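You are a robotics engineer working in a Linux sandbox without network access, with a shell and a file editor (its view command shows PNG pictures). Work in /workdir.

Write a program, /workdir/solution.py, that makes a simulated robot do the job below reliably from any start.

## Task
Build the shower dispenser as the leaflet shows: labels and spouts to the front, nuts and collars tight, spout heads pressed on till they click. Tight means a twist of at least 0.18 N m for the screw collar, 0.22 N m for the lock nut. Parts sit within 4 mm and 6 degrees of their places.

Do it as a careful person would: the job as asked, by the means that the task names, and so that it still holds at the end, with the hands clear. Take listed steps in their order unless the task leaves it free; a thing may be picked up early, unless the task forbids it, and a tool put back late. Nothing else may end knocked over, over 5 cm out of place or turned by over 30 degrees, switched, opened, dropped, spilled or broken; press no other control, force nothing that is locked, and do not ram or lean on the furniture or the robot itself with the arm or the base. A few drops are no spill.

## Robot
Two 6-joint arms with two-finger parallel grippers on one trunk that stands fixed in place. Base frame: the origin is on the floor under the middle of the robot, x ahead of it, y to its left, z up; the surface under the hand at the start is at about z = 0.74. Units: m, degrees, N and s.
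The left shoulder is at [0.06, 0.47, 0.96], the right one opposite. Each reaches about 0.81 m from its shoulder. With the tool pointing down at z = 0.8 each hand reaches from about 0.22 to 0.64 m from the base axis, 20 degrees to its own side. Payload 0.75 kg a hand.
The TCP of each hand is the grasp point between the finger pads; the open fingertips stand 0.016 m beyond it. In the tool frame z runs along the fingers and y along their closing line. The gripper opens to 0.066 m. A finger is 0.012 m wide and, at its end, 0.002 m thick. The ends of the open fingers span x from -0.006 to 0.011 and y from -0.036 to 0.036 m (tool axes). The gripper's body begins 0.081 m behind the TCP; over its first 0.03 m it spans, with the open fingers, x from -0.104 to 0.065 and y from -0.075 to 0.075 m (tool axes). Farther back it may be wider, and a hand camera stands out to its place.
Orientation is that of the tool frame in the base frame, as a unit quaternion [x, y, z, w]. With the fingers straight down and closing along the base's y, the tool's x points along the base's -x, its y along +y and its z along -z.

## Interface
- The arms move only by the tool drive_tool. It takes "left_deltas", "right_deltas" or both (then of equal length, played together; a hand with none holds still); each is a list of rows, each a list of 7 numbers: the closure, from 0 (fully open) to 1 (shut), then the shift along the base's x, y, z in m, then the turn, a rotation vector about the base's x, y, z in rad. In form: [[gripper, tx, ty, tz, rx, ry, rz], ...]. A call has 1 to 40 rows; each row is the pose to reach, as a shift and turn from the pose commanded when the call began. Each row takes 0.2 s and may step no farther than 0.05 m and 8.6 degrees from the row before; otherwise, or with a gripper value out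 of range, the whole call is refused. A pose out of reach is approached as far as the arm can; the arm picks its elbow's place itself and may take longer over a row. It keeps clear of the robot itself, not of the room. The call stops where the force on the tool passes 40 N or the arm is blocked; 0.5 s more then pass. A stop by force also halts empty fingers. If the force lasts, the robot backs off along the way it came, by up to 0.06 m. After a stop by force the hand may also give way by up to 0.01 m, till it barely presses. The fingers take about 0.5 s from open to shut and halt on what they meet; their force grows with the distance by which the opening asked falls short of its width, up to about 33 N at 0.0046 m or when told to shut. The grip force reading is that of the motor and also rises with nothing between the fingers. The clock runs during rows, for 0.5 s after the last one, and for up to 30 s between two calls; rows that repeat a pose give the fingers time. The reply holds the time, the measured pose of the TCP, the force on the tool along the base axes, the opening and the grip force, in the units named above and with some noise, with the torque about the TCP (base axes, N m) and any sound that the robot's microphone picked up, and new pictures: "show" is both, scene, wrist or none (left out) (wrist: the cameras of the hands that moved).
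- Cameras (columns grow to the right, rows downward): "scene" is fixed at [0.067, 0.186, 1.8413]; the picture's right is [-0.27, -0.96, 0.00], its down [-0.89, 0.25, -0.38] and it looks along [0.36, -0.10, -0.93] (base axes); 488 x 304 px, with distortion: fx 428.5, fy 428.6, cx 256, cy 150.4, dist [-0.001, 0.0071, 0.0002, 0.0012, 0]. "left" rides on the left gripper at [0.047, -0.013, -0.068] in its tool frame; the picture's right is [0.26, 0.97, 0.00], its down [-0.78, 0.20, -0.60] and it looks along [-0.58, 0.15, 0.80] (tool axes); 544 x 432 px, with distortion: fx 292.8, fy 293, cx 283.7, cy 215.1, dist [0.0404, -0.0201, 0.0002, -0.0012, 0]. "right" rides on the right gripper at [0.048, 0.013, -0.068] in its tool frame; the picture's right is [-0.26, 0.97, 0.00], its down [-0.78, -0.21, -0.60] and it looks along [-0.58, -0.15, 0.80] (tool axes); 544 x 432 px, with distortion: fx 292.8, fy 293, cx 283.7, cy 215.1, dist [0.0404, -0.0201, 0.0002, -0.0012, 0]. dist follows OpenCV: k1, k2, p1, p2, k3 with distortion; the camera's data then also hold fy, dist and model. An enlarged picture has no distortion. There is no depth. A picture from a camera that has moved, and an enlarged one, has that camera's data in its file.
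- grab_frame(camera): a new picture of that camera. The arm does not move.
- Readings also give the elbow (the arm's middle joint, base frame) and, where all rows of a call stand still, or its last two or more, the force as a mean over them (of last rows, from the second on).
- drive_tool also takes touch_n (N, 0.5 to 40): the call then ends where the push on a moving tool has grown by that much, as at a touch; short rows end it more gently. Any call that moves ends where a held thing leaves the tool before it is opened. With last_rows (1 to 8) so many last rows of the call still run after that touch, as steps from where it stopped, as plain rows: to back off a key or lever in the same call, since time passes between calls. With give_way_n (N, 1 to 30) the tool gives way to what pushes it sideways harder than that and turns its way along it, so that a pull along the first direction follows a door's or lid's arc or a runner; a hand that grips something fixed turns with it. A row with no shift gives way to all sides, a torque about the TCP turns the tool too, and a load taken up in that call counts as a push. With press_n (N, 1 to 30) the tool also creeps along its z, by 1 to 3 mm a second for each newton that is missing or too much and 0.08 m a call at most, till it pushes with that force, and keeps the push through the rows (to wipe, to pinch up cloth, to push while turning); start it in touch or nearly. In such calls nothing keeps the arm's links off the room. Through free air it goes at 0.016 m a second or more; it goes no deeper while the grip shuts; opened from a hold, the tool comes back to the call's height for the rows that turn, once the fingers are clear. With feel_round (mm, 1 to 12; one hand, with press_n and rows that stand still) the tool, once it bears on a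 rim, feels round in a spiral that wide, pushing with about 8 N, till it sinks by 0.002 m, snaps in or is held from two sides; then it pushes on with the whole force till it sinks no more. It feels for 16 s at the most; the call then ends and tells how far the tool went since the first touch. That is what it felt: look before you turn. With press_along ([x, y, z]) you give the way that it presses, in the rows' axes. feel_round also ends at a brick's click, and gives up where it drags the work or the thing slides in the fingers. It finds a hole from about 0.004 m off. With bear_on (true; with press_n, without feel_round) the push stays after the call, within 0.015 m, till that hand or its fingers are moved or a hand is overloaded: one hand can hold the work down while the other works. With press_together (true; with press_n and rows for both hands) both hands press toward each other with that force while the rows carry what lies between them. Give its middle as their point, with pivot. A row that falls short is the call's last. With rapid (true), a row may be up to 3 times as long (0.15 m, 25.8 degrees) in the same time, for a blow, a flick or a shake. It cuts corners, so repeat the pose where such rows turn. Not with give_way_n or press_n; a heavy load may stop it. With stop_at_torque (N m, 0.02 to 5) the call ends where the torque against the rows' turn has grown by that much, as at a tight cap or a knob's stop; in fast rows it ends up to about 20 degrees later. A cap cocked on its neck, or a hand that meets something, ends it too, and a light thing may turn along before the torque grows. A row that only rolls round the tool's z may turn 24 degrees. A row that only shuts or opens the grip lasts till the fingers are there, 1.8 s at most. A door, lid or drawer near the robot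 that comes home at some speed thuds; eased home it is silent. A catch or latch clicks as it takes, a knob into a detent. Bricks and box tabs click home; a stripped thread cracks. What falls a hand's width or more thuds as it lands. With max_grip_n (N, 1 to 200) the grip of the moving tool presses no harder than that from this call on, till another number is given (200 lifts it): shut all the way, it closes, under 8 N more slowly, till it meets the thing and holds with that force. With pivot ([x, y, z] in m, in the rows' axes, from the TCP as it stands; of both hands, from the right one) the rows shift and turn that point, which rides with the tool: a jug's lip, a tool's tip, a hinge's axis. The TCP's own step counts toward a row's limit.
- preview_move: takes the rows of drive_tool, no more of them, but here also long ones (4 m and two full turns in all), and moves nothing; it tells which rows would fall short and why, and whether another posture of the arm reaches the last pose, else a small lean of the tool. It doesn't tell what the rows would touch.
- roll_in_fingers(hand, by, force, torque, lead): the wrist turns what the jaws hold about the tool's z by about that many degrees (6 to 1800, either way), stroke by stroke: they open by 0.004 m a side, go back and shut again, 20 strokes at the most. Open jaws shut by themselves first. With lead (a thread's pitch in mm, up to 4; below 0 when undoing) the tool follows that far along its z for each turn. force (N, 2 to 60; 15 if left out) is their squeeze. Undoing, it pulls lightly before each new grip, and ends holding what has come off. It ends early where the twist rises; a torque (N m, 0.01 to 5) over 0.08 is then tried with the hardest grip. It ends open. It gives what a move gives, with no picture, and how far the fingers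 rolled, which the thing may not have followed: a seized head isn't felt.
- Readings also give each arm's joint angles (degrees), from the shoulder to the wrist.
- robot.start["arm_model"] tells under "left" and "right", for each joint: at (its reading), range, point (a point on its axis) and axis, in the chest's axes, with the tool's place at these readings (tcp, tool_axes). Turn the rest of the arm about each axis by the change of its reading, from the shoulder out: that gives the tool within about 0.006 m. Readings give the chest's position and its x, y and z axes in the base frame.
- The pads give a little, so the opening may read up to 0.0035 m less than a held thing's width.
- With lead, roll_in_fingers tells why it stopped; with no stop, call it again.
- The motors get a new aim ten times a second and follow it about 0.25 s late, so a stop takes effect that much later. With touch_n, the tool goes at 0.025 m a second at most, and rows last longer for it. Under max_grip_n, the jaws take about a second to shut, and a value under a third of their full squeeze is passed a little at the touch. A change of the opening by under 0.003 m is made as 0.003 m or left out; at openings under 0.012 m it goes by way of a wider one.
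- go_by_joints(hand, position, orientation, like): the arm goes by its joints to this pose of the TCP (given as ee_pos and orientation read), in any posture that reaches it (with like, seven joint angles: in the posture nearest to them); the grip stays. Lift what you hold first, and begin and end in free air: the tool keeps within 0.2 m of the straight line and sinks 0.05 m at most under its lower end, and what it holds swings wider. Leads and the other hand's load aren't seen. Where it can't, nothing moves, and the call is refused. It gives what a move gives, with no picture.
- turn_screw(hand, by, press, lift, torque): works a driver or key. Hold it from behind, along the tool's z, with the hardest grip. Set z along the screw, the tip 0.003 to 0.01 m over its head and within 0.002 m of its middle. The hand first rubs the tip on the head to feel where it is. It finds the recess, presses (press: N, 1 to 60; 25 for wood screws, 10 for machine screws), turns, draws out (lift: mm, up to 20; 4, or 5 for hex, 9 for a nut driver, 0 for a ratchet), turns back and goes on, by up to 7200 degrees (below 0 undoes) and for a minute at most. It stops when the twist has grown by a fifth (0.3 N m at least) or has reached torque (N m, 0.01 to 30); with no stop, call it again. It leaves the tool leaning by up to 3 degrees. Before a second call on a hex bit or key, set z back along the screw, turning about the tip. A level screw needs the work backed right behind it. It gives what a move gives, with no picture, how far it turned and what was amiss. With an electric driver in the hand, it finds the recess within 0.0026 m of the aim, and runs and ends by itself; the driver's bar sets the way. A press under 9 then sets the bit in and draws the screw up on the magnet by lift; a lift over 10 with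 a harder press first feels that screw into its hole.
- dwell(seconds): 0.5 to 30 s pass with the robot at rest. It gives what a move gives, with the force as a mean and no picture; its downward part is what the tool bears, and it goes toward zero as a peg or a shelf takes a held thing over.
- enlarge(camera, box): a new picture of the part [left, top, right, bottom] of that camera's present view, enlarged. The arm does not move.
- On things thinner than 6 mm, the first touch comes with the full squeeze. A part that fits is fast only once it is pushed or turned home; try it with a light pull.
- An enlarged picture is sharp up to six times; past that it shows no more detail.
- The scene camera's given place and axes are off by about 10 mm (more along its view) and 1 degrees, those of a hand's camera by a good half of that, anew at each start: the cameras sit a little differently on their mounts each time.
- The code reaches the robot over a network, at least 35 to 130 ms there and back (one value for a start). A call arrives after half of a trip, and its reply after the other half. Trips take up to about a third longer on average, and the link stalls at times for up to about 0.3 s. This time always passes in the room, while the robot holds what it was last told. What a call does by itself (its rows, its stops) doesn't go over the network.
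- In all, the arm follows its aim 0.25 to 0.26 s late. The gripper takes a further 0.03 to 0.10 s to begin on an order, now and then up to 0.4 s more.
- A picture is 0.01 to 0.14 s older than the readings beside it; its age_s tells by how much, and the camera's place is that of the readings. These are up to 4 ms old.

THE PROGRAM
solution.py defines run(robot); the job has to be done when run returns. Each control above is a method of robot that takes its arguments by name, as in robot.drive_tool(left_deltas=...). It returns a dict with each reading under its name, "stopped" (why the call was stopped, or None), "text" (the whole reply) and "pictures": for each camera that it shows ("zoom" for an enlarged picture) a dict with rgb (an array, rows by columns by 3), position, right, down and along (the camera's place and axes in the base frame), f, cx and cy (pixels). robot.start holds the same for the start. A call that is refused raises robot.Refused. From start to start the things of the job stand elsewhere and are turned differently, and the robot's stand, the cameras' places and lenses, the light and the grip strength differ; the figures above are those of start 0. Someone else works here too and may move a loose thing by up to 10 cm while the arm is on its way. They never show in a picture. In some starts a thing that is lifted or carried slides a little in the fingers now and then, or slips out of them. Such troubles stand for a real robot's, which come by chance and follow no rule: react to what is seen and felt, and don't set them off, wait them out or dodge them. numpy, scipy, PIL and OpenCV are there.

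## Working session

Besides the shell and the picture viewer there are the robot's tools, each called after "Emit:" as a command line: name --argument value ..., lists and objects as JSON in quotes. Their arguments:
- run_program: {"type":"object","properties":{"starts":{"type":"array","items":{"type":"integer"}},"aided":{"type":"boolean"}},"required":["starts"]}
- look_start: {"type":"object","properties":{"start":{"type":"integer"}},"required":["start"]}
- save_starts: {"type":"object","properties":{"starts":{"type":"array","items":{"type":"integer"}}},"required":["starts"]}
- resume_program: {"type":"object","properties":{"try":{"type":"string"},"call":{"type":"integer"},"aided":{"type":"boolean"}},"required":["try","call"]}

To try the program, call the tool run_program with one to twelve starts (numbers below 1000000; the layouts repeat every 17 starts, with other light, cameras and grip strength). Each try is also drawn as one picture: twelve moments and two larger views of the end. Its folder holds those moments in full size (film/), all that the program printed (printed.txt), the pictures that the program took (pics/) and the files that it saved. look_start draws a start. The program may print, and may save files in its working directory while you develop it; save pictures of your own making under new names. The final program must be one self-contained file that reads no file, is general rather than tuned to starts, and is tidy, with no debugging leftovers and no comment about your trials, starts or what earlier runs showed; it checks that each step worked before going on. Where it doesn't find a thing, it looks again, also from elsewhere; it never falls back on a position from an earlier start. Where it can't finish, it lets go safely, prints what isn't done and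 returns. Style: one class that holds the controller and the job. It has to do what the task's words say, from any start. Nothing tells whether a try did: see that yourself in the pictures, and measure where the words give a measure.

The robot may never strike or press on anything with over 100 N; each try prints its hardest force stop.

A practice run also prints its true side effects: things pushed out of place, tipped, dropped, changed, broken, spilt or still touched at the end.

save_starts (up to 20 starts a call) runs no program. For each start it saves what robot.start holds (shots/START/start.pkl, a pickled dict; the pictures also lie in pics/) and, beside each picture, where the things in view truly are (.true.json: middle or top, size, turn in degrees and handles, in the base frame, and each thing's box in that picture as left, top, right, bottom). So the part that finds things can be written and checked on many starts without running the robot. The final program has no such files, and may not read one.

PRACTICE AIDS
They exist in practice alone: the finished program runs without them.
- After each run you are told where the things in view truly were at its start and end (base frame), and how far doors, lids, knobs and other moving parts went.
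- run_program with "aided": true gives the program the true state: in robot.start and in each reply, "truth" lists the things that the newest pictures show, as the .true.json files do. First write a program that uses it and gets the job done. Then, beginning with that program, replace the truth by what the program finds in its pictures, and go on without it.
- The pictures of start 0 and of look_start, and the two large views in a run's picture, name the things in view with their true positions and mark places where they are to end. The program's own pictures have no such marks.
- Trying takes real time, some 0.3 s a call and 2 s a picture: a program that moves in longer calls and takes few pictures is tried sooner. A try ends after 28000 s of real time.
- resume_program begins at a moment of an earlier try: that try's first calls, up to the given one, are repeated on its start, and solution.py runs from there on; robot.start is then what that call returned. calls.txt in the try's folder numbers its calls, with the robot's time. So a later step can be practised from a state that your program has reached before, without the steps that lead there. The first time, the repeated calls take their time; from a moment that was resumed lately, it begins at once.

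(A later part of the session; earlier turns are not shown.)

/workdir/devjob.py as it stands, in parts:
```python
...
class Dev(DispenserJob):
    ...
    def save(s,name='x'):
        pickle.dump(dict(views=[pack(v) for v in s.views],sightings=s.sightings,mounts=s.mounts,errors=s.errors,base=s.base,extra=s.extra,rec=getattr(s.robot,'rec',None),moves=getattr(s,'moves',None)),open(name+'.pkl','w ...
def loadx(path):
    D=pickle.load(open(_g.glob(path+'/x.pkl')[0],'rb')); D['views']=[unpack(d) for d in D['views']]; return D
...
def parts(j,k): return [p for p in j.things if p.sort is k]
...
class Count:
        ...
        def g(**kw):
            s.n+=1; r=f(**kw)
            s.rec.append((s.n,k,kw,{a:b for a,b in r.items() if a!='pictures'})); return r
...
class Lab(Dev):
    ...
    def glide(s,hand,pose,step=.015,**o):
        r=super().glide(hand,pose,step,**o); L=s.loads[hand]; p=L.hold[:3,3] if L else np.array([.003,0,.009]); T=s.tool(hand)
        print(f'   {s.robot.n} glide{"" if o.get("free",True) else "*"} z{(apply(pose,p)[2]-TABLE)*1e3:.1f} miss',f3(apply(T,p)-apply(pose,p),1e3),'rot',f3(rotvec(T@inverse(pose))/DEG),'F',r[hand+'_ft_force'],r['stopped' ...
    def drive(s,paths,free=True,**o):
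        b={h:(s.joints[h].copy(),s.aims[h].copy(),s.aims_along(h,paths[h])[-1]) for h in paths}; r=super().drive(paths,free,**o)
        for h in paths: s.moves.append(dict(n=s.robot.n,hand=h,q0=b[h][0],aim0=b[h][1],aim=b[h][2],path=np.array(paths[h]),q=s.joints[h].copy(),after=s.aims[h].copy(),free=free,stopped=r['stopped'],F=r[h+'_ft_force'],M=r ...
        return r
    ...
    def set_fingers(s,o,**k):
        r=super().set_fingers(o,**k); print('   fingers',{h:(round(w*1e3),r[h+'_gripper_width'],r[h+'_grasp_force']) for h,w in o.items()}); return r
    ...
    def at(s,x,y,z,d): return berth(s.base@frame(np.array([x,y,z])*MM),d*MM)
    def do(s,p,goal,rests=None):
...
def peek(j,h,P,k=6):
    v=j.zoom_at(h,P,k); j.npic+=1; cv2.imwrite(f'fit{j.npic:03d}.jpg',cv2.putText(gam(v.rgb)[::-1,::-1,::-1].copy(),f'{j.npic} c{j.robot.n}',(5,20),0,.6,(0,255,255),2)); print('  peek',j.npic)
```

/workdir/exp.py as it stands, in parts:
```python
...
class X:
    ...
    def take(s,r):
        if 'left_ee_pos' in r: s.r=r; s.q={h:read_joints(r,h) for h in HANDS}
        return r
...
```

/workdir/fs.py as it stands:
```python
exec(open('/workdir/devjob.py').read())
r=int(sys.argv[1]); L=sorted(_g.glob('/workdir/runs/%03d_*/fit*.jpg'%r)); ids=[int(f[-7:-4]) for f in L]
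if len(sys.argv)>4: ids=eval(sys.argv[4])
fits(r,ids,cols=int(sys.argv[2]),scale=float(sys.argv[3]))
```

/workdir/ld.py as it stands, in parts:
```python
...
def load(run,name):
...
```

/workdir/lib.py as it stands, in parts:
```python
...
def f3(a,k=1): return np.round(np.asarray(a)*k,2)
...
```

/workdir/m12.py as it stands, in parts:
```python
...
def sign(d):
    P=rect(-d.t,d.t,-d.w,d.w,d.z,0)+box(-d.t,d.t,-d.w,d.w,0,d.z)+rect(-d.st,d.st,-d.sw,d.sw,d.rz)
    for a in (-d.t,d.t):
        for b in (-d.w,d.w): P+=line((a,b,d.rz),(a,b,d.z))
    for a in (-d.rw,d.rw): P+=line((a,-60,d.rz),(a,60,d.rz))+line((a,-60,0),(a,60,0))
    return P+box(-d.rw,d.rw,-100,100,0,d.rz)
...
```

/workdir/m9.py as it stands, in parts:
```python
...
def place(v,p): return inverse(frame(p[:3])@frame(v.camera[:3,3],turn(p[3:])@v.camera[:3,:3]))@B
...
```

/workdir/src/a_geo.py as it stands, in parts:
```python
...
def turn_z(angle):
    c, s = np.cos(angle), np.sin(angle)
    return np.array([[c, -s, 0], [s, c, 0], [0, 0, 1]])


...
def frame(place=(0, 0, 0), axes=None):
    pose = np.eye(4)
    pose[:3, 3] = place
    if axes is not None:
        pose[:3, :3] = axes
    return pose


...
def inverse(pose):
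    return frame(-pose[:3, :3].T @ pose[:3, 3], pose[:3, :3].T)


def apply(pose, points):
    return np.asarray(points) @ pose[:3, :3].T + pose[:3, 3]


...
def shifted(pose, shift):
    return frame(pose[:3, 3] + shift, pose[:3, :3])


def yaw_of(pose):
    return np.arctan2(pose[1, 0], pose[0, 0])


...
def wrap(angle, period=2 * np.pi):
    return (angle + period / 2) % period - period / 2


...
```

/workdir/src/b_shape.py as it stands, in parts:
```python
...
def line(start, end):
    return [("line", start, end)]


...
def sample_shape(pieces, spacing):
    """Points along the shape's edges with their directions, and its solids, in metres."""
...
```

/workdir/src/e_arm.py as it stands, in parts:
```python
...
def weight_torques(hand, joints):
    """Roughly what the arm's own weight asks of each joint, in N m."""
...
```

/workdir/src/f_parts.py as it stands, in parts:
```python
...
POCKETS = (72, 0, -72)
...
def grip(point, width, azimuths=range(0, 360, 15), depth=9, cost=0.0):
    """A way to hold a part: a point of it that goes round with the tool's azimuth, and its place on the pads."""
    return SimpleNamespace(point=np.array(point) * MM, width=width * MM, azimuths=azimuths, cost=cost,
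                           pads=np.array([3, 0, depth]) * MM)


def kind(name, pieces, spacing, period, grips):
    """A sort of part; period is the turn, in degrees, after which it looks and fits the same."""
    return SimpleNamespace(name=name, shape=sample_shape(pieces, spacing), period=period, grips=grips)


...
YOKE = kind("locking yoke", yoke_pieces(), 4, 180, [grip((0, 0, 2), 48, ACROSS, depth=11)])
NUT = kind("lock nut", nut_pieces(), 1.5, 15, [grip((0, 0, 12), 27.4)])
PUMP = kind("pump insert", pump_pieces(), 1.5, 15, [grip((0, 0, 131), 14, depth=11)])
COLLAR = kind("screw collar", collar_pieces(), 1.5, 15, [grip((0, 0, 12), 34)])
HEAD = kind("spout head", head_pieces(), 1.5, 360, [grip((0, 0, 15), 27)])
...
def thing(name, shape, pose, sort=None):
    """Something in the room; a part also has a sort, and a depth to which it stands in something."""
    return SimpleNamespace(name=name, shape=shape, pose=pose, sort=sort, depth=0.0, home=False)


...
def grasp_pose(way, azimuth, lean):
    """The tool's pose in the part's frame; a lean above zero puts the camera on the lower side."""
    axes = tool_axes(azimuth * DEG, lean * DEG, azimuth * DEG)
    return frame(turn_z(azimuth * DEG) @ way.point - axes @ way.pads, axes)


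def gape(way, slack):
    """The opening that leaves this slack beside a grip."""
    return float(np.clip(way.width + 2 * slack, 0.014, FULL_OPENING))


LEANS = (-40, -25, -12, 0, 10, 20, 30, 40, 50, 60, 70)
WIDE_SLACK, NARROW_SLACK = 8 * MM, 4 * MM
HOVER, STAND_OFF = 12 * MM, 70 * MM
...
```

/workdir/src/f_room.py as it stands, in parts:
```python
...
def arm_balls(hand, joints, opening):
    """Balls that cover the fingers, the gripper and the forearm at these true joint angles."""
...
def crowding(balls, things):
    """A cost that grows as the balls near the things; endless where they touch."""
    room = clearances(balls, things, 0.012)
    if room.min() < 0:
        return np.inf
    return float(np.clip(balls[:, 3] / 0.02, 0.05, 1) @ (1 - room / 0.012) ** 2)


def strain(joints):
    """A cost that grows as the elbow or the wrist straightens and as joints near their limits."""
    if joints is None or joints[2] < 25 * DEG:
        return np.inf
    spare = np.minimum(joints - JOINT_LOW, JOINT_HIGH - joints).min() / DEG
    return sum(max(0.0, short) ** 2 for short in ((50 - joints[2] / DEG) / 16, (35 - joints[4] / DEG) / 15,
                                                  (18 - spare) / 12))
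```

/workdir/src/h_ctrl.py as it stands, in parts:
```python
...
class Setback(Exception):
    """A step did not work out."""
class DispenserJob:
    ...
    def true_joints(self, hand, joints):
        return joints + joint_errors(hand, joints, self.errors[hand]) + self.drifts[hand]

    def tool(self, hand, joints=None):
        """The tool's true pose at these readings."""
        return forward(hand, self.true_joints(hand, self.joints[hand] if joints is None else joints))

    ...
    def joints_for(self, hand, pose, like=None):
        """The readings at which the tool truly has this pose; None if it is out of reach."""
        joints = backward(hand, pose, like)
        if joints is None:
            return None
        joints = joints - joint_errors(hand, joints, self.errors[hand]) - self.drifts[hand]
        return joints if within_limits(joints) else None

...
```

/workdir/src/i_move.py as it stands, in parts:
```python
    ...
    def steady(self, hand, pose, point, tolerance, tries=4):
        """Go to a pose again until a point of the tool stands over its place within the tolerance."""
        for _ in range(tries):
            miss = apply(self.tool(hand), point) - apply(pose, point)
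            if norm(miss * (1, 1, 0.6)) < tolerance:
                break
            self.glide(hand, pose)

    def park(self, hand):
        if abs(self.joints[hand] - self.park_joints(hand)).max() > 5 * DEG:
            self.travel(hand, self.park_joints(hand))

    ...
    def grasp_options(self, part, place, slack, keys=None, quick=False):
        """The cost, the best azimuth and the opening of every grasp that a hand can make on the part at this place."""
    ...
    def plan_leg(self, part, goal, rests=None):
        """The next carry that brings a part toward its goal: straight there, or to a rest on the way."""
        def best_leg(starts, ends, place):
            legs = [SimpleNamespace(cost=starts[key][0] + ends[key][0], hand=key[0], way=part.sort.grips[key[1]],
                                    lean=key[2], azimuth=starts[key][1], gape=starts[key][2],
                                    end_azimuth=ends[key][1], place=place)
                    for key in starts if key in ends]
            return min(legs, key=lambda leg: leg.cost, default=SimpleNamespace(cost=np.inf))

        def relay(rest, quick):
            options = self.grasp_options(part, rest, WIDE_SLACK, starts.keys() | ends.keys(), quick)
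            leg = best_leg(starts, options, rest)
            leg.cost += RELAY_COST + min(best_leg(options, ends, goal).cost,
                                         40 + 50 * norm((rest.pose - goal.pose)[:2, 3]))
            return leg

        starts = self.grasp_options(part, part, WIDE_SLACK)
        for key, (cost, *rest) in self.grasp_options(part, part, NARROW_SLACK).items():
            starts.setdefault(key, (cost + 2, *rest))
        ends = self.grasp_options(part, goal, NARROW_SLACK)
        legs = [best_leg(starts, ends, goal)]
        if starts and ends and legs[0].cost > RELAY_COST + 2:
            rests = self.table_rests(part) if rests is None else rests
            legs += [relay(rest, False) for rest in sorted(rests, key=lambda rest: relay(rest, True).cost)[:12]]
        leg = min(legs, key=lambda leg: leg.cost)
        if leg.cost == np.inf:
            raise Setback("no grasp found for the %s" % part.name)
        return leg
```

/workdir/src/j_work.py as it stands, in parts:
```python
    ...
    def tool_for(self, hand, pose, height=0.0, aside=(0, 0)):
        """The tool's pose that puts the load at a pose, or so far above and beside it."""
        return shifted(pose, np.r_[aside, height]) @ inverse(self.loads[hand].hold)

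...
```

View /workdir/v/a.png

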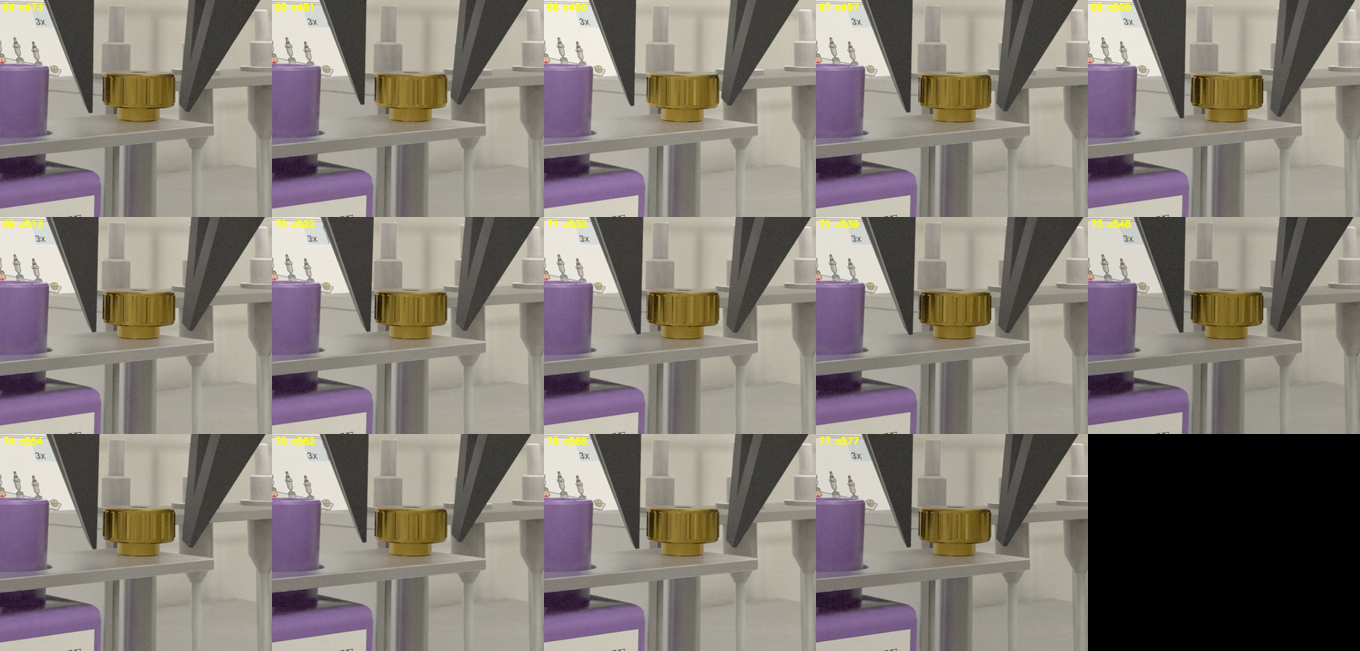

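```bash
cd /workdir; cat > solution.py <<'E'
exec(open('/workdir/devjob.py').read())
def run(robot):
    j=Lab(robot,'/workdir/runs/018_start0/t6_466.ck')
    try:
        h='right'; L=j.loads[h]; p=L.part; goal=j.at(0,-132,116.3,9); pose=goal.pose@frame(axes=turn_z(yaw_of(p.pose)-yaw_of(goal.pose)))
        P=apply(goal.pose,(0,0,.006)); R=j.extra['R']=[]
        def turn_by(pose,deg,z,step=6,rest=1,**o):
            path=[]; q=j.joints[h]; n=max(1,int(abs(deg)/step))
            for k in range(1,n+1):
                q=j.joints_for(h,j.tool_for(h,pose@frame(axes=turn_z(deg*DEG*k/n)),z),q); path.append(q)
            r=j.drive({h:path+path[-1:]*rest},free=False,**o); end=pose@frame(axes=turn_z(deg*DEG)); g=gap(end,p.pose)
            if j.closures[h]==1: R.append((j.robot.n,deg,g[5]/DEG,np.dot(r[h+'_moment'],-j.tool(h)[:3,2]),r[h+'_gripper_width']*1e3,g[0]*1e3,g[2]*1e3))
            return end
        def regrip(pose):
            j.set_fingers({h:.036}); j.glide(h,j.tool_for(h,pose,-.001)); j.steady(h,j.tool_for(h,pose,-.001),L.way.pads,.0008,3); j.set_fingers({h:0},max_grip_n=200)
        def back(pose,d):
            j.set_fingers({h:.036}); return turn_by(pose,d,-.001,step=7)
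        for s in range(2):
            regrip(pose); pose=turn_by(pose,-90,-.001); pose=back(pose,90)
        for s in range(3):
            regrip(pose)
            for k in range(30):
                pose=turn_by(pose,-3,-.001,rest=0)
                if k%10==9: peek(j,'left',P)
            pose=back(pose,90)
        pose=back(pose,-90); regrip(pose)
        for k in range(30):
            pose=turn_by(pose,3,-.001,rest=0)
            if k%10==9: peek(j,'left',P)
    finally: j.save()
E
cat > /tmp/b.py <<'E'
exec(open('/workdir/devjob.py').read())
R=np.array(loadx('runs/%03d_*'%int(sys.argv[1]))['extra']['R'])
import matplotlib
E
python3 -c "import matplotlib" 2>&1
```

```text
Traceback (most recent call last):
  File "<string>", line 1, in <module>
    import matplotlib
ModuleNotFoundError: No module named 'matplotlib'
```

Emit:
resume_program --try "runs/018_start0" --call 466

```text
start 0: the program ran to its end; ended at 858 s after 168 calls; force stops 0; side effects: dp knob1 is still touched; picture: runs/021_start0/film.png
truly, at the start (base frame, m): shampoo flask middle [0.588, 0.272, 0.805], turned -104.0 degrees; shampoo sign middle [0.489, 0.234, 0.761], turned -92.0 degrees; pump insert middle [0.506, -0.152, 0.824], turned -86.0 degrees; conditioner flask middle [0.513, 0.137, 0.805], turned -35.0 degrees; conditioner sign middle [0.495, 0.374, 0.761], turned -92.0 degrees; pump insert middle [0.51, -0.212, 0.824], turned -86.0 degrees; body wash flask middle [0.433, 0.513, 0.805], turned -67.0 degrees; body wash sign middle [0.492, 0.304, 0.761], turned -92.0 degrees; pump insert middle [0.514, -0.271, 0.824], turned -86.0 degrees; locking yoke middle [0.251, 0.011, 0.754], turned -93.0 degrees; drip pan middle [0.34, 0.317, 0.749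], turned -92.0 degrees; drip grid middle [0.226, 0.327, 0.754], turned -77.0 degrees; screw collar middle [0.391, -0.139, 0.749], turned -87.0 degrees; spout head middle [0.311, -0.209, 0.751], turned -127.0 degrees; screw collar middle [0.4, -0.295, 0.749], turned -59.0 degrees; spout head middle [0.278, -0.281, 0.751], turned -98.0 degrees
truly, at the end (base frame, m): shampoo flask middle [0.438, 0.102, 0.811], turned -89.0 degrees; shampoo sign middle [0.396, 0.101, 0.779], turned -90.0 degrees; pump insert middle [0.506, -0.152, 0.824], turned -86.0 degrees; conditioner flask middle [0.438, 0.029, 0.811], turned -90.0 degrees; conditioner sign middle [0.397, 0.029, 0.779], turned -90.0 degrees; pump insert middle [0.51, -0.212, 0.824], turned -86.0 degrees; body wash flask middle [0.438, -0.042, 0.811], turned -92.0 degrees; body wash sign middle [0.396, -0.042, 0.779], turned -89.0 degrees; pump insert middle [0.514, -0.271, 0.824], turned -86.0 degrees; locking yoke middle [0.437, 0.031, 0.854], turned -90.0 degrees; drip pan middle [0.359, 0.03, 0.755], turned 90.0 degrees; drip grid middle [0.361, 0.03, 0.764], turned 90.0 degrees; screw collar middle [0.391, -0.139, 0.749], turned -87.0 degrees; spout head middle [0.311, -0.209, 0.751], turned -127.0 degrees; screw collar middle [0.4, -0.295, 0.749], turned -59.0 degrees; spout head middle [0.278, -0.281, 0.751], turned -98.0 degrees
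```

```bash
cd /workdir; cat >> devjob.py <<'E'
def plot(series,out='v/a.png',W=1300,H=170):
    """series: list of (name, [arrays])"""
    ims=[]
    for name,ys in series:
        im=np.full((H,W,3),255,np.uint8); lo=min(np.min(y) for y in ys); hi=max(np.max(y) for y in ys)+1e-9
        st=10**np.floor(np.log10((hi-lo)/2)); st*=5 if (hi-lo)/st>12 else 2 if (hi-lo)/st>7 else 1
        Y=lambda v:H-8-(np.asarray(v)-lo)/(hi-lo)*(H-16)
        for g in np.arange(np.ceil(lo/st)*st,hi,st): cv2.line(im,(45,int(Y(g))),(W,int(Y(g))),(210,210,210)); cv2.putText(im,'%g'%round(g,4),(0,int(Y(g))+4),0,.4,(0,0,0))
        for y,c in zip(ys,((255,0,0),(0,0,255),(0,150,0),(0,150,200))):
            P=np.c_[50+np.arange(len(y))*(W-60)/max(1,len(y)-1),Y(y)].astype(np.int32); cv2.polylines(im,[P],False,c,1,cv2.LINE_AA)
            for q in P: cv2.circle(im,tuple(q),2,c,-1)
        cv2.putText(im,name,(W-200,14),0,.5,(0,0,0)); ims.append(im)
    cv2.imwrite(out,np.vstack(ims))
E
cat > /tmp/b.py <<'E'
exec(open('/workdir/devjob.py').read())
R=np.array(loadx('runs/%03d_*'%int(sys.argv[1]))['extra']['R'])
plot([('lag',[R[:,2]]),('M6',[R[:,3]]),('w',[R[:,4]]),('dx dz',[R[:,5],R[:,6]])],'v/b.png')
E
python3 /tmp/b.py 21; python3 fs.py 21 6 .42
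```

```text
(no output)
```

View /workdir/v/b.png

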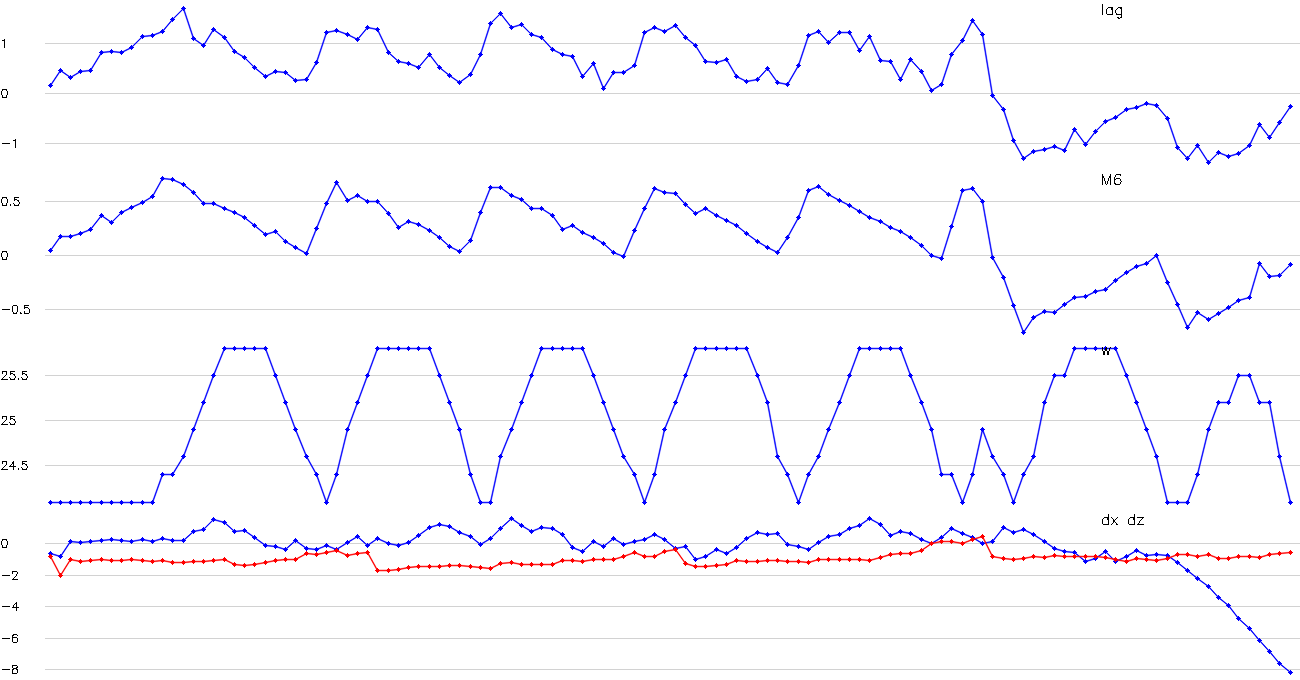

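```bash
cd /workdir; cat > src/k_screw.py <<'E'
    # ------------------------------------------------------------ screwing

    def stroke_options(self, part, place):
        """For each hand and lean, the best arc to turn a part through at this place: cost, start, opening, span."""
        way, options = part.sort.grips[0], {}
        opening = gape(way, NARROW_SLACK)
        near = [one for one in self.things if one is not part] + [thing(part.name, part.shape, place.pose)]
        azimuths = range(360, -180, -15)
        for hand, lean in itertools.product(HANDS, LEANS):
            rolls, costs = [], []
            for azimuth in azimuths[:24]:
                pose = place.pose @ grasp_pose(way, azimuth, lean)
                joints = self.joints_for(hand, pose)
                cost = (strain(joints) + strain(self.joints_for(hand, shifted(pose, (place.depth + HOVER) * UP)))) / 2
                if cost < np.inf:
                    cost += crowding(arm_balls(hand, self.true_joints(hand, joints), opening), near) / 2
                costs.append(cost)
                rolls.append(0 if joints is None else joints[5])
            for first, steps in itertools.product(range(24), range(3, 11)):
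                arc = np.arange(first, first + steps + 1) % 24
                cost = np.take(costs, arc).mean() + (lean / 45) ** 2 + 16 / steps
                smooth = abs(np.diff(np.take(rolls, arc))).max() < 60 * DEG
                if smooth and cost < options.get((hand, 0, lean, 0), (np.inf,))[0]:
                    options[hand, 0, lean, 0] = (cost, azimuths[first], opening, 15 * steps)
        return options

    def twist(self, hand, pose, grasp, start, end, **options):
        """Turn the hand about a part's axis, in degrees; gives the wrist's torque against tightening."""
        path = [self.joints[hand]]
        for azimuth in np.linspace(start, end, 2 + int(abs(end - start) / 6.5))[1:]:
            path.append(self.joints_for(hand, pose @ frame(axes=turn_z(azimuth * DEG)) @ grasp, path[-1]))
            if path[-1] is None:
                raise Setback("out of the %s arm's reach" % hand)
        reply = self.drive({hand: path[1:] + path[-1:]}, free=self.closures[hand] < 1, **options)
        axis = self.tool(hand)[:3, 2]
        return np.dot(reply[hand + "_moment"], axis) / axis[2]

    def tighten(self, part, seat, hand, lean, start, span):
        """Turn a part that sits on its thread down, stroke by stroke, till the wrist feels it tight."""
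        sort, way = part.sort, part.sort.grips[0]
        grasp = grasp_pose(way, 0, lean)
        idle, best, seated, turned = [], 0.0, False, 0.0
        while turned < 1.6 * sort.thread.turns * 360 + 720:
            pose = shifted(seat, sort.thread.rise * max(0.0, 1 - turned / 360 / sort.thread.turns) * UP)
            self.steady(hand, pose @ grasp_pose(way, start, lean), way.pads, (0.8 if seated else 2) * MM, 3)
            self.set_fingers({hand: 0}, max_grip_n=200 if seated else 16)
            if self.opening(hand) < way.width - 6 * MM:
                raise Setback("the fingers missed the %s" % part.name)
            if seated:
                twists = []
                for azimuth in range(start, start - min(span, 60), -4):
                    twists.append(self.twist(hand, pose, grasp, azimuth, azimuth - 4) - np.median(idle or [0.2]))
                    if twists[-1] > sort.thread.aim or self.opening(hand) < way.width - 6 * MM:
                        break
                print("   tight", np.round(twists, 2))
                azimuth, seated = azimuth - 4, max(twists) > 0.12
                tight, best = max(twists) > sort.thread.aim or min(best, max(twists)) > sort.thread.enough, max(twists)
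            else:
                torque = self.twist(hand, pose, grasp, start, start - span, stop_at_torque=0.12)
                azimuth = start - span + wrap(yaw_of(inverse(pose) @ self.tool(hand) @ inverse(grasp)) / DEG - start + span, 360)
                seated, tight = bool(self.reply["stopped"]), False
                idle += [] if seated else [torque]
                print("   run", round(start - azimuth), round(torque, 2), self.opening(hand), self.reply["stopped"])
            turned += start - azimuth
            self.set_fingers({hand: gape(way, NARROW_SLACK)}, max_grip_n=200)
            if tight:
                return best
            self.twist(hand, pose, grasp, azimuth, start)
        raise Setback("the %s does not come tight" % part.name)
E
python3 - <<'E'
import re
p='/workdir/src/f_parts.py'; s=open(p).read()
s=s.replace('''def kind(name, pieces, spacing, period, grips):
    """A sort of part; period is the turn, in degrees, after which it looks and fits the same."""
    return SimpleNamespace(name=name, shape=sample_shape(pieces, spacing), period=period, grips=grips)
''','''def thread(rise, turns, tight):
    """How high a part rides on its thread's start, the turns down from there, and the twist that is tight."""
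    return SimpleNamespace(rise=rise * MM, turns=turns, enough=tight + 0.06, aim=tight + 0.13)


def kind(name, pieces, spacing, period, grips, screwed=None):
    """A sort of part; period is the turn, in degrees, after which it looks and fits the same."""
    return SimpleNamespace(name=name, shape=sample_shape(pieces, spacing), period=period, grips=grips, thread=screwed)
''')
s=s.replace('[grip((0, 0, 12), 27.4)])','[grip((0, 0, 12), 27.4)], thread(4.5, 5.5, 0.22))')
s=s.replace('[grip((0, 0, 12), 34)])','[grip((0, 0, 12), 34)], thread(5, 2, 0.18))')
open(p,'w').write(s)
p='/workdir/src/i_move.py'; s=open(p).read()
s=s.replace('''        ends = self.grasp_options(part, goal, NARROW_SLACK)
''','''        ends = self.stroke_options(part, goal) if part.sort.thread else self.grasp_options(part, goal, NARROW_SLACK)
''')
s=s.replace('''end_azimuth=ends[key][1], place=place)''','''end_azimuth=ends[key][1], span=ends[key][-1], place=place)''')
open(p,'w').write(s)
E
cat > solution.py <<'E'
exec(open('/workdir/devjob.py').read())
def run(robot):
    j=Lab(robot,'/workdir/runs/018_start0/t19_548.ck')
    try:
        h='right'; L=j.loads[h]; L.part.pose=j.at(0,-132,116.3,9).pose; j.loads[h]=None
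        j.set_fingers({h:.04},max_grip_n=200); j.glide(h,shifted(j.tool(h),(0,0,.08))); j.park('left')
        print([(t.name,f3(t.pose[:3,3])) for t in j.things if t.sort in(NUT,COLLAR,HEAD,PUMP)])
        for i,p in enumerate(parts(j,PUMP)):
            j.do(p,j.at(0,POCKETS[i],18.4,119))
    finally: j.save()
E
```

```text
(no output)
```

Emit:
resume_program --try "runs/018_start0" --call 548

```text
start 0: the program ran to its end; ended at 1008 s after 86 calls; force stops 0; side effects: none; picture: runs/022_start0/film.png
truly, at the start (base frame, m): shampoo flask middle [0.588, 0.272, 0.805], turned -104.0 degrees; shampoo sign middle [0.489, 0.234, 0.761], turned -92.0 degrees; pump insert middle [0.506, -0.152, 0.824], turned -86.0 degrees; conditioner flask middle [0.513, 0.137, 0.805], turned -35.0 degrees; conditioner sign middle [0.495, 0.374, 0.761], turned -92.0 degrees; pump insert middle [0.51, -0.212, 0.824], turned -86.0 degrees; body wash flask middle [0.433, 0.513, 0.805], turned -67.0 degrees; body wash sign middle [0.492, 0.304, 0.761], turned -92.0 degrees; pump insert middle [0.514, -0.271, 0.824], turned -86.0 degrees; locking yoke middle [0.251, 0.011, 0.754], turned -93.0 degrees; drip pan middle [0.34, 0.317, 0.749], turned -92.0 degrees; drip grid middle [0.226, 0.327, 0.754], turned -77.0 degrees; screw collar middle [0.391, -0.139, 0.749], turned -87.0 degrees; spout head middle [0.311, -0.209, 0.751], turned -127.0 degrees; screw collar middle [0.4, -0.295, 0.749], turned -59.0 degrees; spout head middle [0.278, -0.281, 0.751], turned -98.0 degrees
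truly, at the end (base frame, m): shampoo flask middle [0.439, 0.103, 0.811], turned -91.0 degrees; shampoo sign middle [0.396, 0.101, 0.779], turned -90.0 degrees; pump insert middle [0.439, 0.102, 0.835], turned 15.0 degrees; conditioner flask middle [0.438, 0.031, 0.811], turned -89.0 degrees; conditioner sign middle [0.397, 0.029, 0.779], turned -90.0 degrees; pump insert middle [0.438, 0.03, 0.835], turned 28.0 degrees; body wash flask middle [0.438, -0.042, 0.811], turned -92.0 degrees; body wash sign middle [0.396, -0.042, 0.779], turned -89.0 degrees; pump insert middle [0.513, -0.272, 0.824], turned -86.0 degrees; locking yoke middle [0.437, 0.031, 0.854], turned -90.0 degrees; drip pan middle [0.359, 0.03, 0.755], turned 90.0 degrees; drip grid middle [0.361, 0.03, 0.764], turned 90.0 degrees; screw collar middle [0.391, -0.139, 0.749], turned -87.0 degrees; spout head middle [0.311, -0.209, 0.751], turned -127.0 degrees; screw collar middle [0.4, -0.295, 0.749], turned -59.0 degrees; spout head middle [0.278, -0.281, 0.751], turned -98.0 degrees
```

```bash
cd /workdir; cut -c1-170 runs/022_start0/log.txt | head -70; grep "result\|SETB\|MARK" runs/022_start0/log.txt; python3 fs.py 22 4 .6
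```

```text
   fingers {'right': (40, 0.0403, 0.1)}
   550 glide z209.6 miss [-1.08  0.82 -0.35] rot [ 0.12  0.32 -0.  ] F [1.1, -1.4, -4.6] 
[('pump insert', array([ 0.51, -0.15,  0.75])), ('pump insert', array([ 0.51, -0.21,  0.75])), ('pump insert', array([ 0.51, -0.27,  0.75])), ('screw collar', array([ 0.3
pump insert r g14 lean-40 az150>255 c2.8
   fingers {'right': (30, 0.0302, 0.1)}
  fit#68 pump insert rest share 0.63 n163 [-5.76  0.3  -0.21  0.02 -0.06  0.  ]
   555 glide z159.5 miss [ 1.78 -0.47  1.28] rot [ 0.38 -0.11  0.15] F [0.0, 1.6, 4.3] 
   556 glide z140.3 miss [0.14 0.91 0.  ] rot [ 0.24 -0.19  0.36] F [-5.1, -6.6, 1.6] 
   fingers {'right': (0, 0.0125, 33.0)}
   558 glide z138.8 miss [ 0.41  0.23 -2.57] rot [ 0.18  0.35 -0.15] F [-1.0, 1.1, -4.8] 
  fit#69 pump insert held share 0.76 n100 [ 0.1   0.48  0.04 -0.38  0.08 -0.31]
  fit#70 pump insert held share 0.56 n99 [-0.49  0.04  0.06 -0.01 -0.06 -0.01]
   563 glide z140.4 miss [ 0.96  1.05 -8.79] rot [-0.13  0.53 -0.01] F [15.9, 19.8, 3.6] 
   564 glide z140.4 miss [-0.59 -0.7  -0.26] rot [-0.08  0.31 -0.03] F [14.3, 18.5, 3.5] 
   565 glide z140.4 miss [-0.61 -0.07  0.44] rot [ 0.07  0.13 -0.01] F [12.6, 17.9, 3.1] 
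   566 glide z140.4 miss [0.1  1.74 5.69] rot [ 0.32 -0.53  0.25] F [-12.1, -17.5, -5.2] 
   567 glide* z130.4 miss [-1.52  0.06 -2.03] rot [-0.08  0.03 -0.01] F [14.2, 19.0, 3.0] 
   568 glide* z118.4 miss [-1.17  0.33 -0.9 ] rot [ 0.03  0.03 -0.18] F [13.1, 17.3, 2.8] 
   569 glide* z107.5 miss [-2.69 -0.38 -2.49] rot [-0.22  0.24  0.24] F [3.3, 2.9, 2.5] 
   570 glide* z95.0 miss [-3.62 -2.43 -7.89] rot [-0.57  0.71 -0.27] F [3.9, 6.7, 2.1] 
   571 glide* z77.1 miss [-2.71 -2.42 -4.93] rot [-0.51  0.36  0.08] F [3.0, 3.4, 1.2] 
   572 glide* z62.2 miss [-2.03 -1.92 -1.49] rot [-0.28  0.07  0.13] F [2.0, 4.4, 3.1] 
   573 glide* z50.7 miss [-1.09 -1.21  1.86] rot [ 0.05 -0.07 -0.09] F [0.2, 1.3, 4.3] 
   574 glide* z42.5 miss [-0.49  1.72  6.37] rot [ 0.56 -0.25  0.04] F [-4.5, -4.8, 2.1] 
   575 glide z51.4 miss [-2.56 -2.9  -3.74] rot [-0.32  0.15 -0.06] F [-4.9, -6.4, -1.3] 
   576 glide z51.4 miss [-1.86  1.41  4.65] rot [0.41 0.06 0.16] F [-10.5, -12.9, -1.3] 
   577 glide z51.4 miss [ 0.71 -0.64  1.44] rot [-0.12 -0.34  0.18] F [-11.2, -13.0, -0.7] 
   578 glide z51.4 miss [-0.57  1.    1.09] rot [0.18 0.05 0.08] F [-11.1, -12.8, -0.5] 
   579 glide* z41.4 miss [-0.13  1.06  1.89] rot [ 0.32 -0.1   0.18] F [0.0, 1.2, 3.9] 
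   580 glide* z33.3 miss [ 0.62 -0.63  0.93] rot [ 0.   -0.28  0.23] F [2.0, 3.0, 3.7] 
   581 glide* z24.2 miss [0.69 0.54 1.91] rot [ 0.08 -0.09  0.13] F [-0.3, 0.5, 3.1] 
   582 glide* z16.1 miss [0.85 1.51 2.22] rot [ 0.23 -0.03  0.05] F [0.7, 2.6, 3.1] 
   fingers {'right': (22, 0.0226, 0.2)}
   585 glide z173.2 miss [ 0.6   1.03 -2.09] rot [0.02 0.09 0.33] F [11.4, 15.3, -1.8] 
   586 glide z201.6 miss [-2.27  0.8   0.16] rot [0.07 0.09 0.11] F [3.9, 5.8, -2.6] 
  fit#71 pump insert rest share 0.61 n167 [ 0.06 -0.99  0.15  0.05  0.02  0.  ]
 result [ 0.06 -0.99  0.15  0.    0.    0.  ]
== MARK pump_insert 587 67
pump insert r g14 lean30 az300>60 c1.8
   fingers {'right': (30, 0.0296, 0.1)}
  fit#72 pump insert rest share 0.71 n156 [-6.41 -0.06 -0.45 -0.01 -0.05 -0.  ]
   591 glide z161.9 miss [ 1.33 -1.47  1.61] rot [0.09 0.04 0.16] F [3.0, 3.2, 3.1] 
   592 glide z140.3 miss [0.26 1.64 4.1 ] rot [ 0.28 -0.37  0.08] F [0.6, 1.2, 3.7] 
   593 glide z140.3 miss [-0.53  0.17  1.21] rot [-0.02 -0.18 -0.06] F [-1.1, -0.2, 2.9] 
   fingers {'right': (0, 0.0125, 33.1)}
   595 glide z137.6 miss [ 0.73 -0.51  0.8 ] rot [-0.11  0.23 -0.03] F [-6.1, -5.1, -0.9] 
  fit#73 pump insert held share 0.53 n201 [-0.16 -0.11  0.48 -0.15  0.17  0.09]
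  fit#74 pump insert held share 0.53 n200 [ 0.02  0.    0.12 -0.07  0.34  0.04]
   599 glide z140.4 miss [ 0.11 -0.21 -1.31] rot [ 0.11  0.16 -0.14] F [12.7, 15.2, 3.3] 
   600 glide z140.4 miss [ 1.53  1.06 -0.92] rot [ 0.34 -0.09 -0.09] F [0.9, 1.7, 1.5] 
   601 glide z140.4 miss [ 1.48  1.57 -0.9 ] rot [ 0.4  -0.13  0.08] F [1.1, 1.5, -0.4] 
   602 glide z140.4 miss [-0.38 -2.62  0.77] rot [-0.31  0.17 -0.  ] F [-8.4, -13.1, -5.2] 
   603 glide* z130.4 miss [-1.61 -1.46 -1.81] rot [-0.38  0.18 -0.05] F [10.5, 14.8, 3.0] 
   604 glide* z118.6 miss [-3.32 -0.46 -0.23] rot [-0.23  0.38  0.26] F [5.0, 7.1, -0.6] 
   605 glide* z108.4 miss [-3.48 -3.25 -6.13] rot [-0.58  0.38  0.19] F [3.7, 3.7, 0.8] 
   606 glide* z92.2 miss [-1.54 -1.27  2.28] rot [-0.13  0.02  0.03] F [0.5, 1.6, 3.5] 
   607 glide* z84.5 miss [-2.14 -1.75  1.62] rot [-0.08  0.09  0.03] F [1.1, 2.4, 3.2] 
   608 glide* z76.1 miss [-2.26 -2.    1.23] rot [-0.18  0.15 -0.06] F [-1.6, -2.6, 1.6] 
   609 glide* z67.4 miss [-3.64 -1.58  1.98] rot [-0.06  0.41 -0.06] F [0.9, 1.7, 3.0] 
   610 glide* z59.3 miss [-3.14 -2.62  0.03] rot [-0.34  0.37  0.14] F [-3.1, -3.3, 2.0] 
   611 glide* z49.4 miss [-2.76 -3.32  2.69] rot [-0.35  0.16  0.27] F [0.4, 1.1, 4.0] 
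   612 glide* z42.0 miss [-3.31 -2.16  1.56] rot [-0.04  0.31 -0.02] F [-1.0, -1.7, 3.1] 
   613 glide* z33.6 miss [-2.13 -1.28  2.06] rot [0.06 0.04 0.3 ] F [-0.1, 2.7, 3.5] 
   614 glide* z25.7 miss [0.64 1.59 8.05] rot [ 0.67 -0.48  0.17] F [0.6, 1.4, 4.0] 
   615 glide z36.2 miss [-4.29 -2.37 -1.12] rot [-0.16  0.42  0.22] F [-5.8, -6.7, -2.1] 
   616 glide z36.2 miss [-0.67 -1.58  2.03] rot [-0.02 -0.05  0.21] F [-8.0, -10.7, -1.1] 
   617 glide z36.2 miss [ 0.23 -1.3   2.15] rot [-0.11 -0.02 -0.1 ] F [-7.5, -12.3, 0.4] 
   618 glide z36.2 miss [-1.57  1.73 -1.15] rot [0.23 0.1  0.11] F [-2.4, -3.3, 0.2] 
   619 glide* z26.2 miss [-0.56  0.51  0.21] rot [ 0.08 -0.11  0.11] F [1.4, 1.8, 2.5] 
   620 glide* z16.4 miss [0.71 0.71 1.9 ] rot [ 0.04 -0.12 -0.15] F [-1.7, -3.1, 4.1] 
 result [ 0.06 -0.99  0.15  0.    0.    0.  ]
== MARK pump_insert 587 67
 result [ 0.24 -0.16 -0.08  0.    0.   -0.  ]
== MARK pump_insert 625 129
 SETBACK the pump insert is not where it was
 SETBACK the pump insert is not where it was
 SETBACK the pump insert is not where it was
== MARK pump_insert 634 143
```

View /workdir/v/a.png

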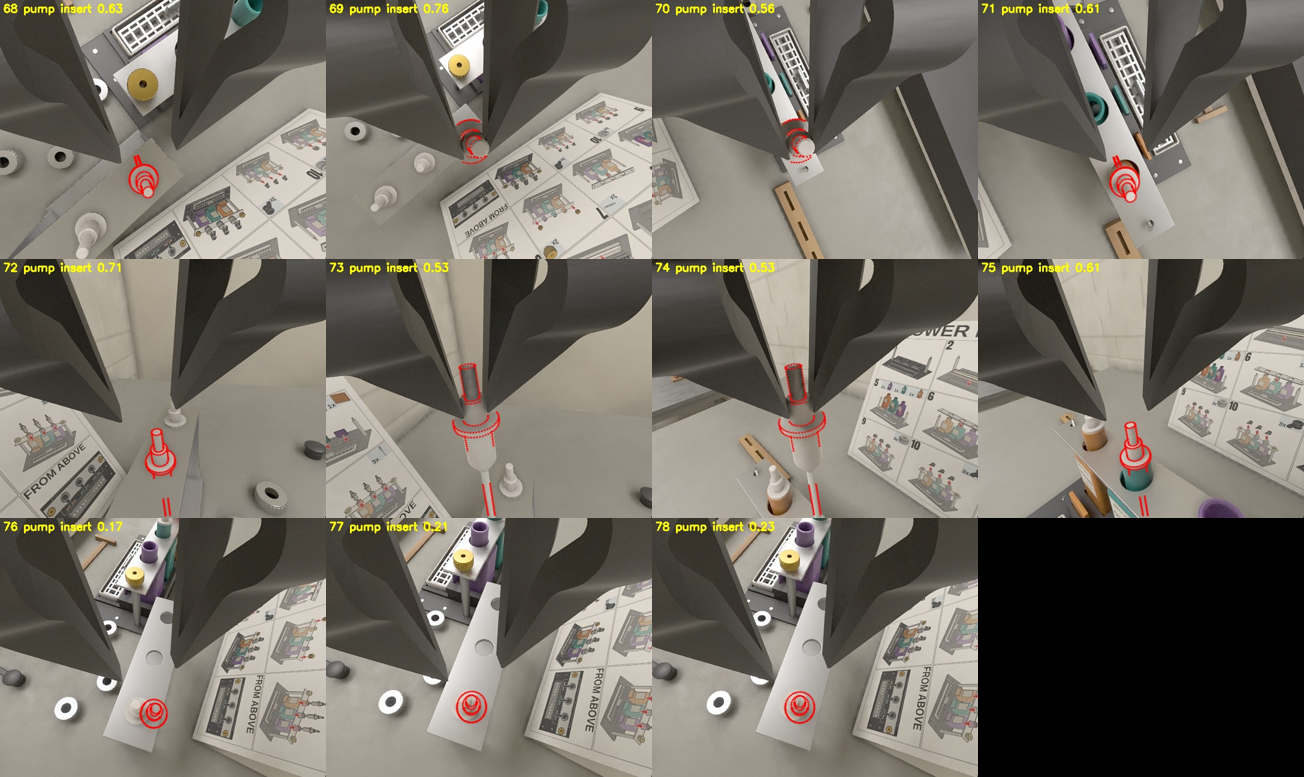

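```bash
cd /workdir; cat >> devjob.py <<'E'
def scatter(panels,out='v/a.png',W=440,H=330,cols=3):
    ims=[]
    for name,sets in panels:
        im=np.full((H,W,3),255,np.uint8); A=np.concatenate([np.c_[x,y] for x,y in sets if len(x)]); lo=np.percentile(A,.3,0); hi=np.percentile(A,99.7,0)+1e-9
        P=lambda x,y:(int(40+(x-lo[0])/(hi[0]-lo[0])*(W-50)),int(H-20-(y-lo[1])/(hi[1]-lo[1])*(H-30)))
        for a in (0,1):
            st=10**np.floor(np.log10((hi[a]-lo[a])/2)); st*=5 if (hi[a]-lo[a])/st>14 else 2 if (hi[a]-lo[a])/st>7 else 1
            for g in np.arange(np.ceil(lo[a]/st)*st,hi[a],st):
                p,q=(P(g,lo[1]),P(g,hi[1])) if a==0 else (P(lo[0],g),P(hi[0],g)); cv2.line(im,p,q,(220,220,220)); cv2.putText(im,'%g'%round(g,4),(p[0]-8,H-5) if a==0 else (0,p[1]+4),0,.38,(0,0,0))
        for (x,y),c in zip(sets,((255,0,0),(0,0,255),(0,150,0),(0,150,200),(200,0,200),(0,0,0))):
            for u,v in zip(x,y): cv2.circle(im,P(u,v),1,c,-1)
        cv2.putText(im,name,(50,14),0,.5,(0,0,0)); ims.append(im)
    while len(ims)%cols: ims.append(ims[0]*0)
    cv2.imwrite(out,np.vstack([np.hstack(ims[i:i+cols]) for i in range(0,len(ims),cols)]))
E
cat > m17.py <<'E'
exec(open('/workdir/devjob.py').read())
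M=[]
for f in sorted(_g.glob('runs/*/x.pkl')):
    D=pickle.load(open(f,'rb'))
    if D.get('moves'): M+=D['moves']; print(f,len(D['moves']))
M=[m for m in M if m['free'] and not m['stopped']]
rows=[]
for m in M:
    P=np.r_[[m['q0']],m['path']]; d=np.diff(P,axis=0); s=np.zeros(6); run=np.zeros(6); ok=np.ones(6,bool)
    for x in d[::-1]:
        s=np.where(s==0,np.sign(x)*(abs(x)>1e-5),s); ok&=x*s>=0; run+=ok*abs(x)
    rows.append((m['aim']-m['q'],s,run,weight_torques(m['hand'],m['q']),np.full(6,m['hand']=='left'),np.full(6,m['load']=='x')))
lag,s,run,w,left,_=map(np.array,zip(*rows))
pan=[]
for k in range(6):
    x=w[:,k] if k not in(0,5) else w[:,1]
    pan.append((f'J{k+1}',[(x[c],lag[c,k]/DEG) for c in [(s[:,k]==a)&(run[:,k]>1.*DEG) for a in(1,-1)]+[(s[:,k]==a)&(run[:,k]<1.*DEG) for a in(1,-1)]]))
scatter(pan)
E
python3 m17.py
```

```text
runs/012_start0/x.pkl 8
runs/013_start0/x.pkl 10
runs/014_start0/x.pkl 28
runs/015_start0/x.pkl 61
runs/016_start0/x.pkl 1
runs/017_start0/x.pkl 58
runs/018_start0/x.pkl 120
runs/019_start0/x.pkl 7
runs/020_start0/x.pkl 97
runs/021_start0/x.pkl 156
runs/022_start0/x.pkl 74
```

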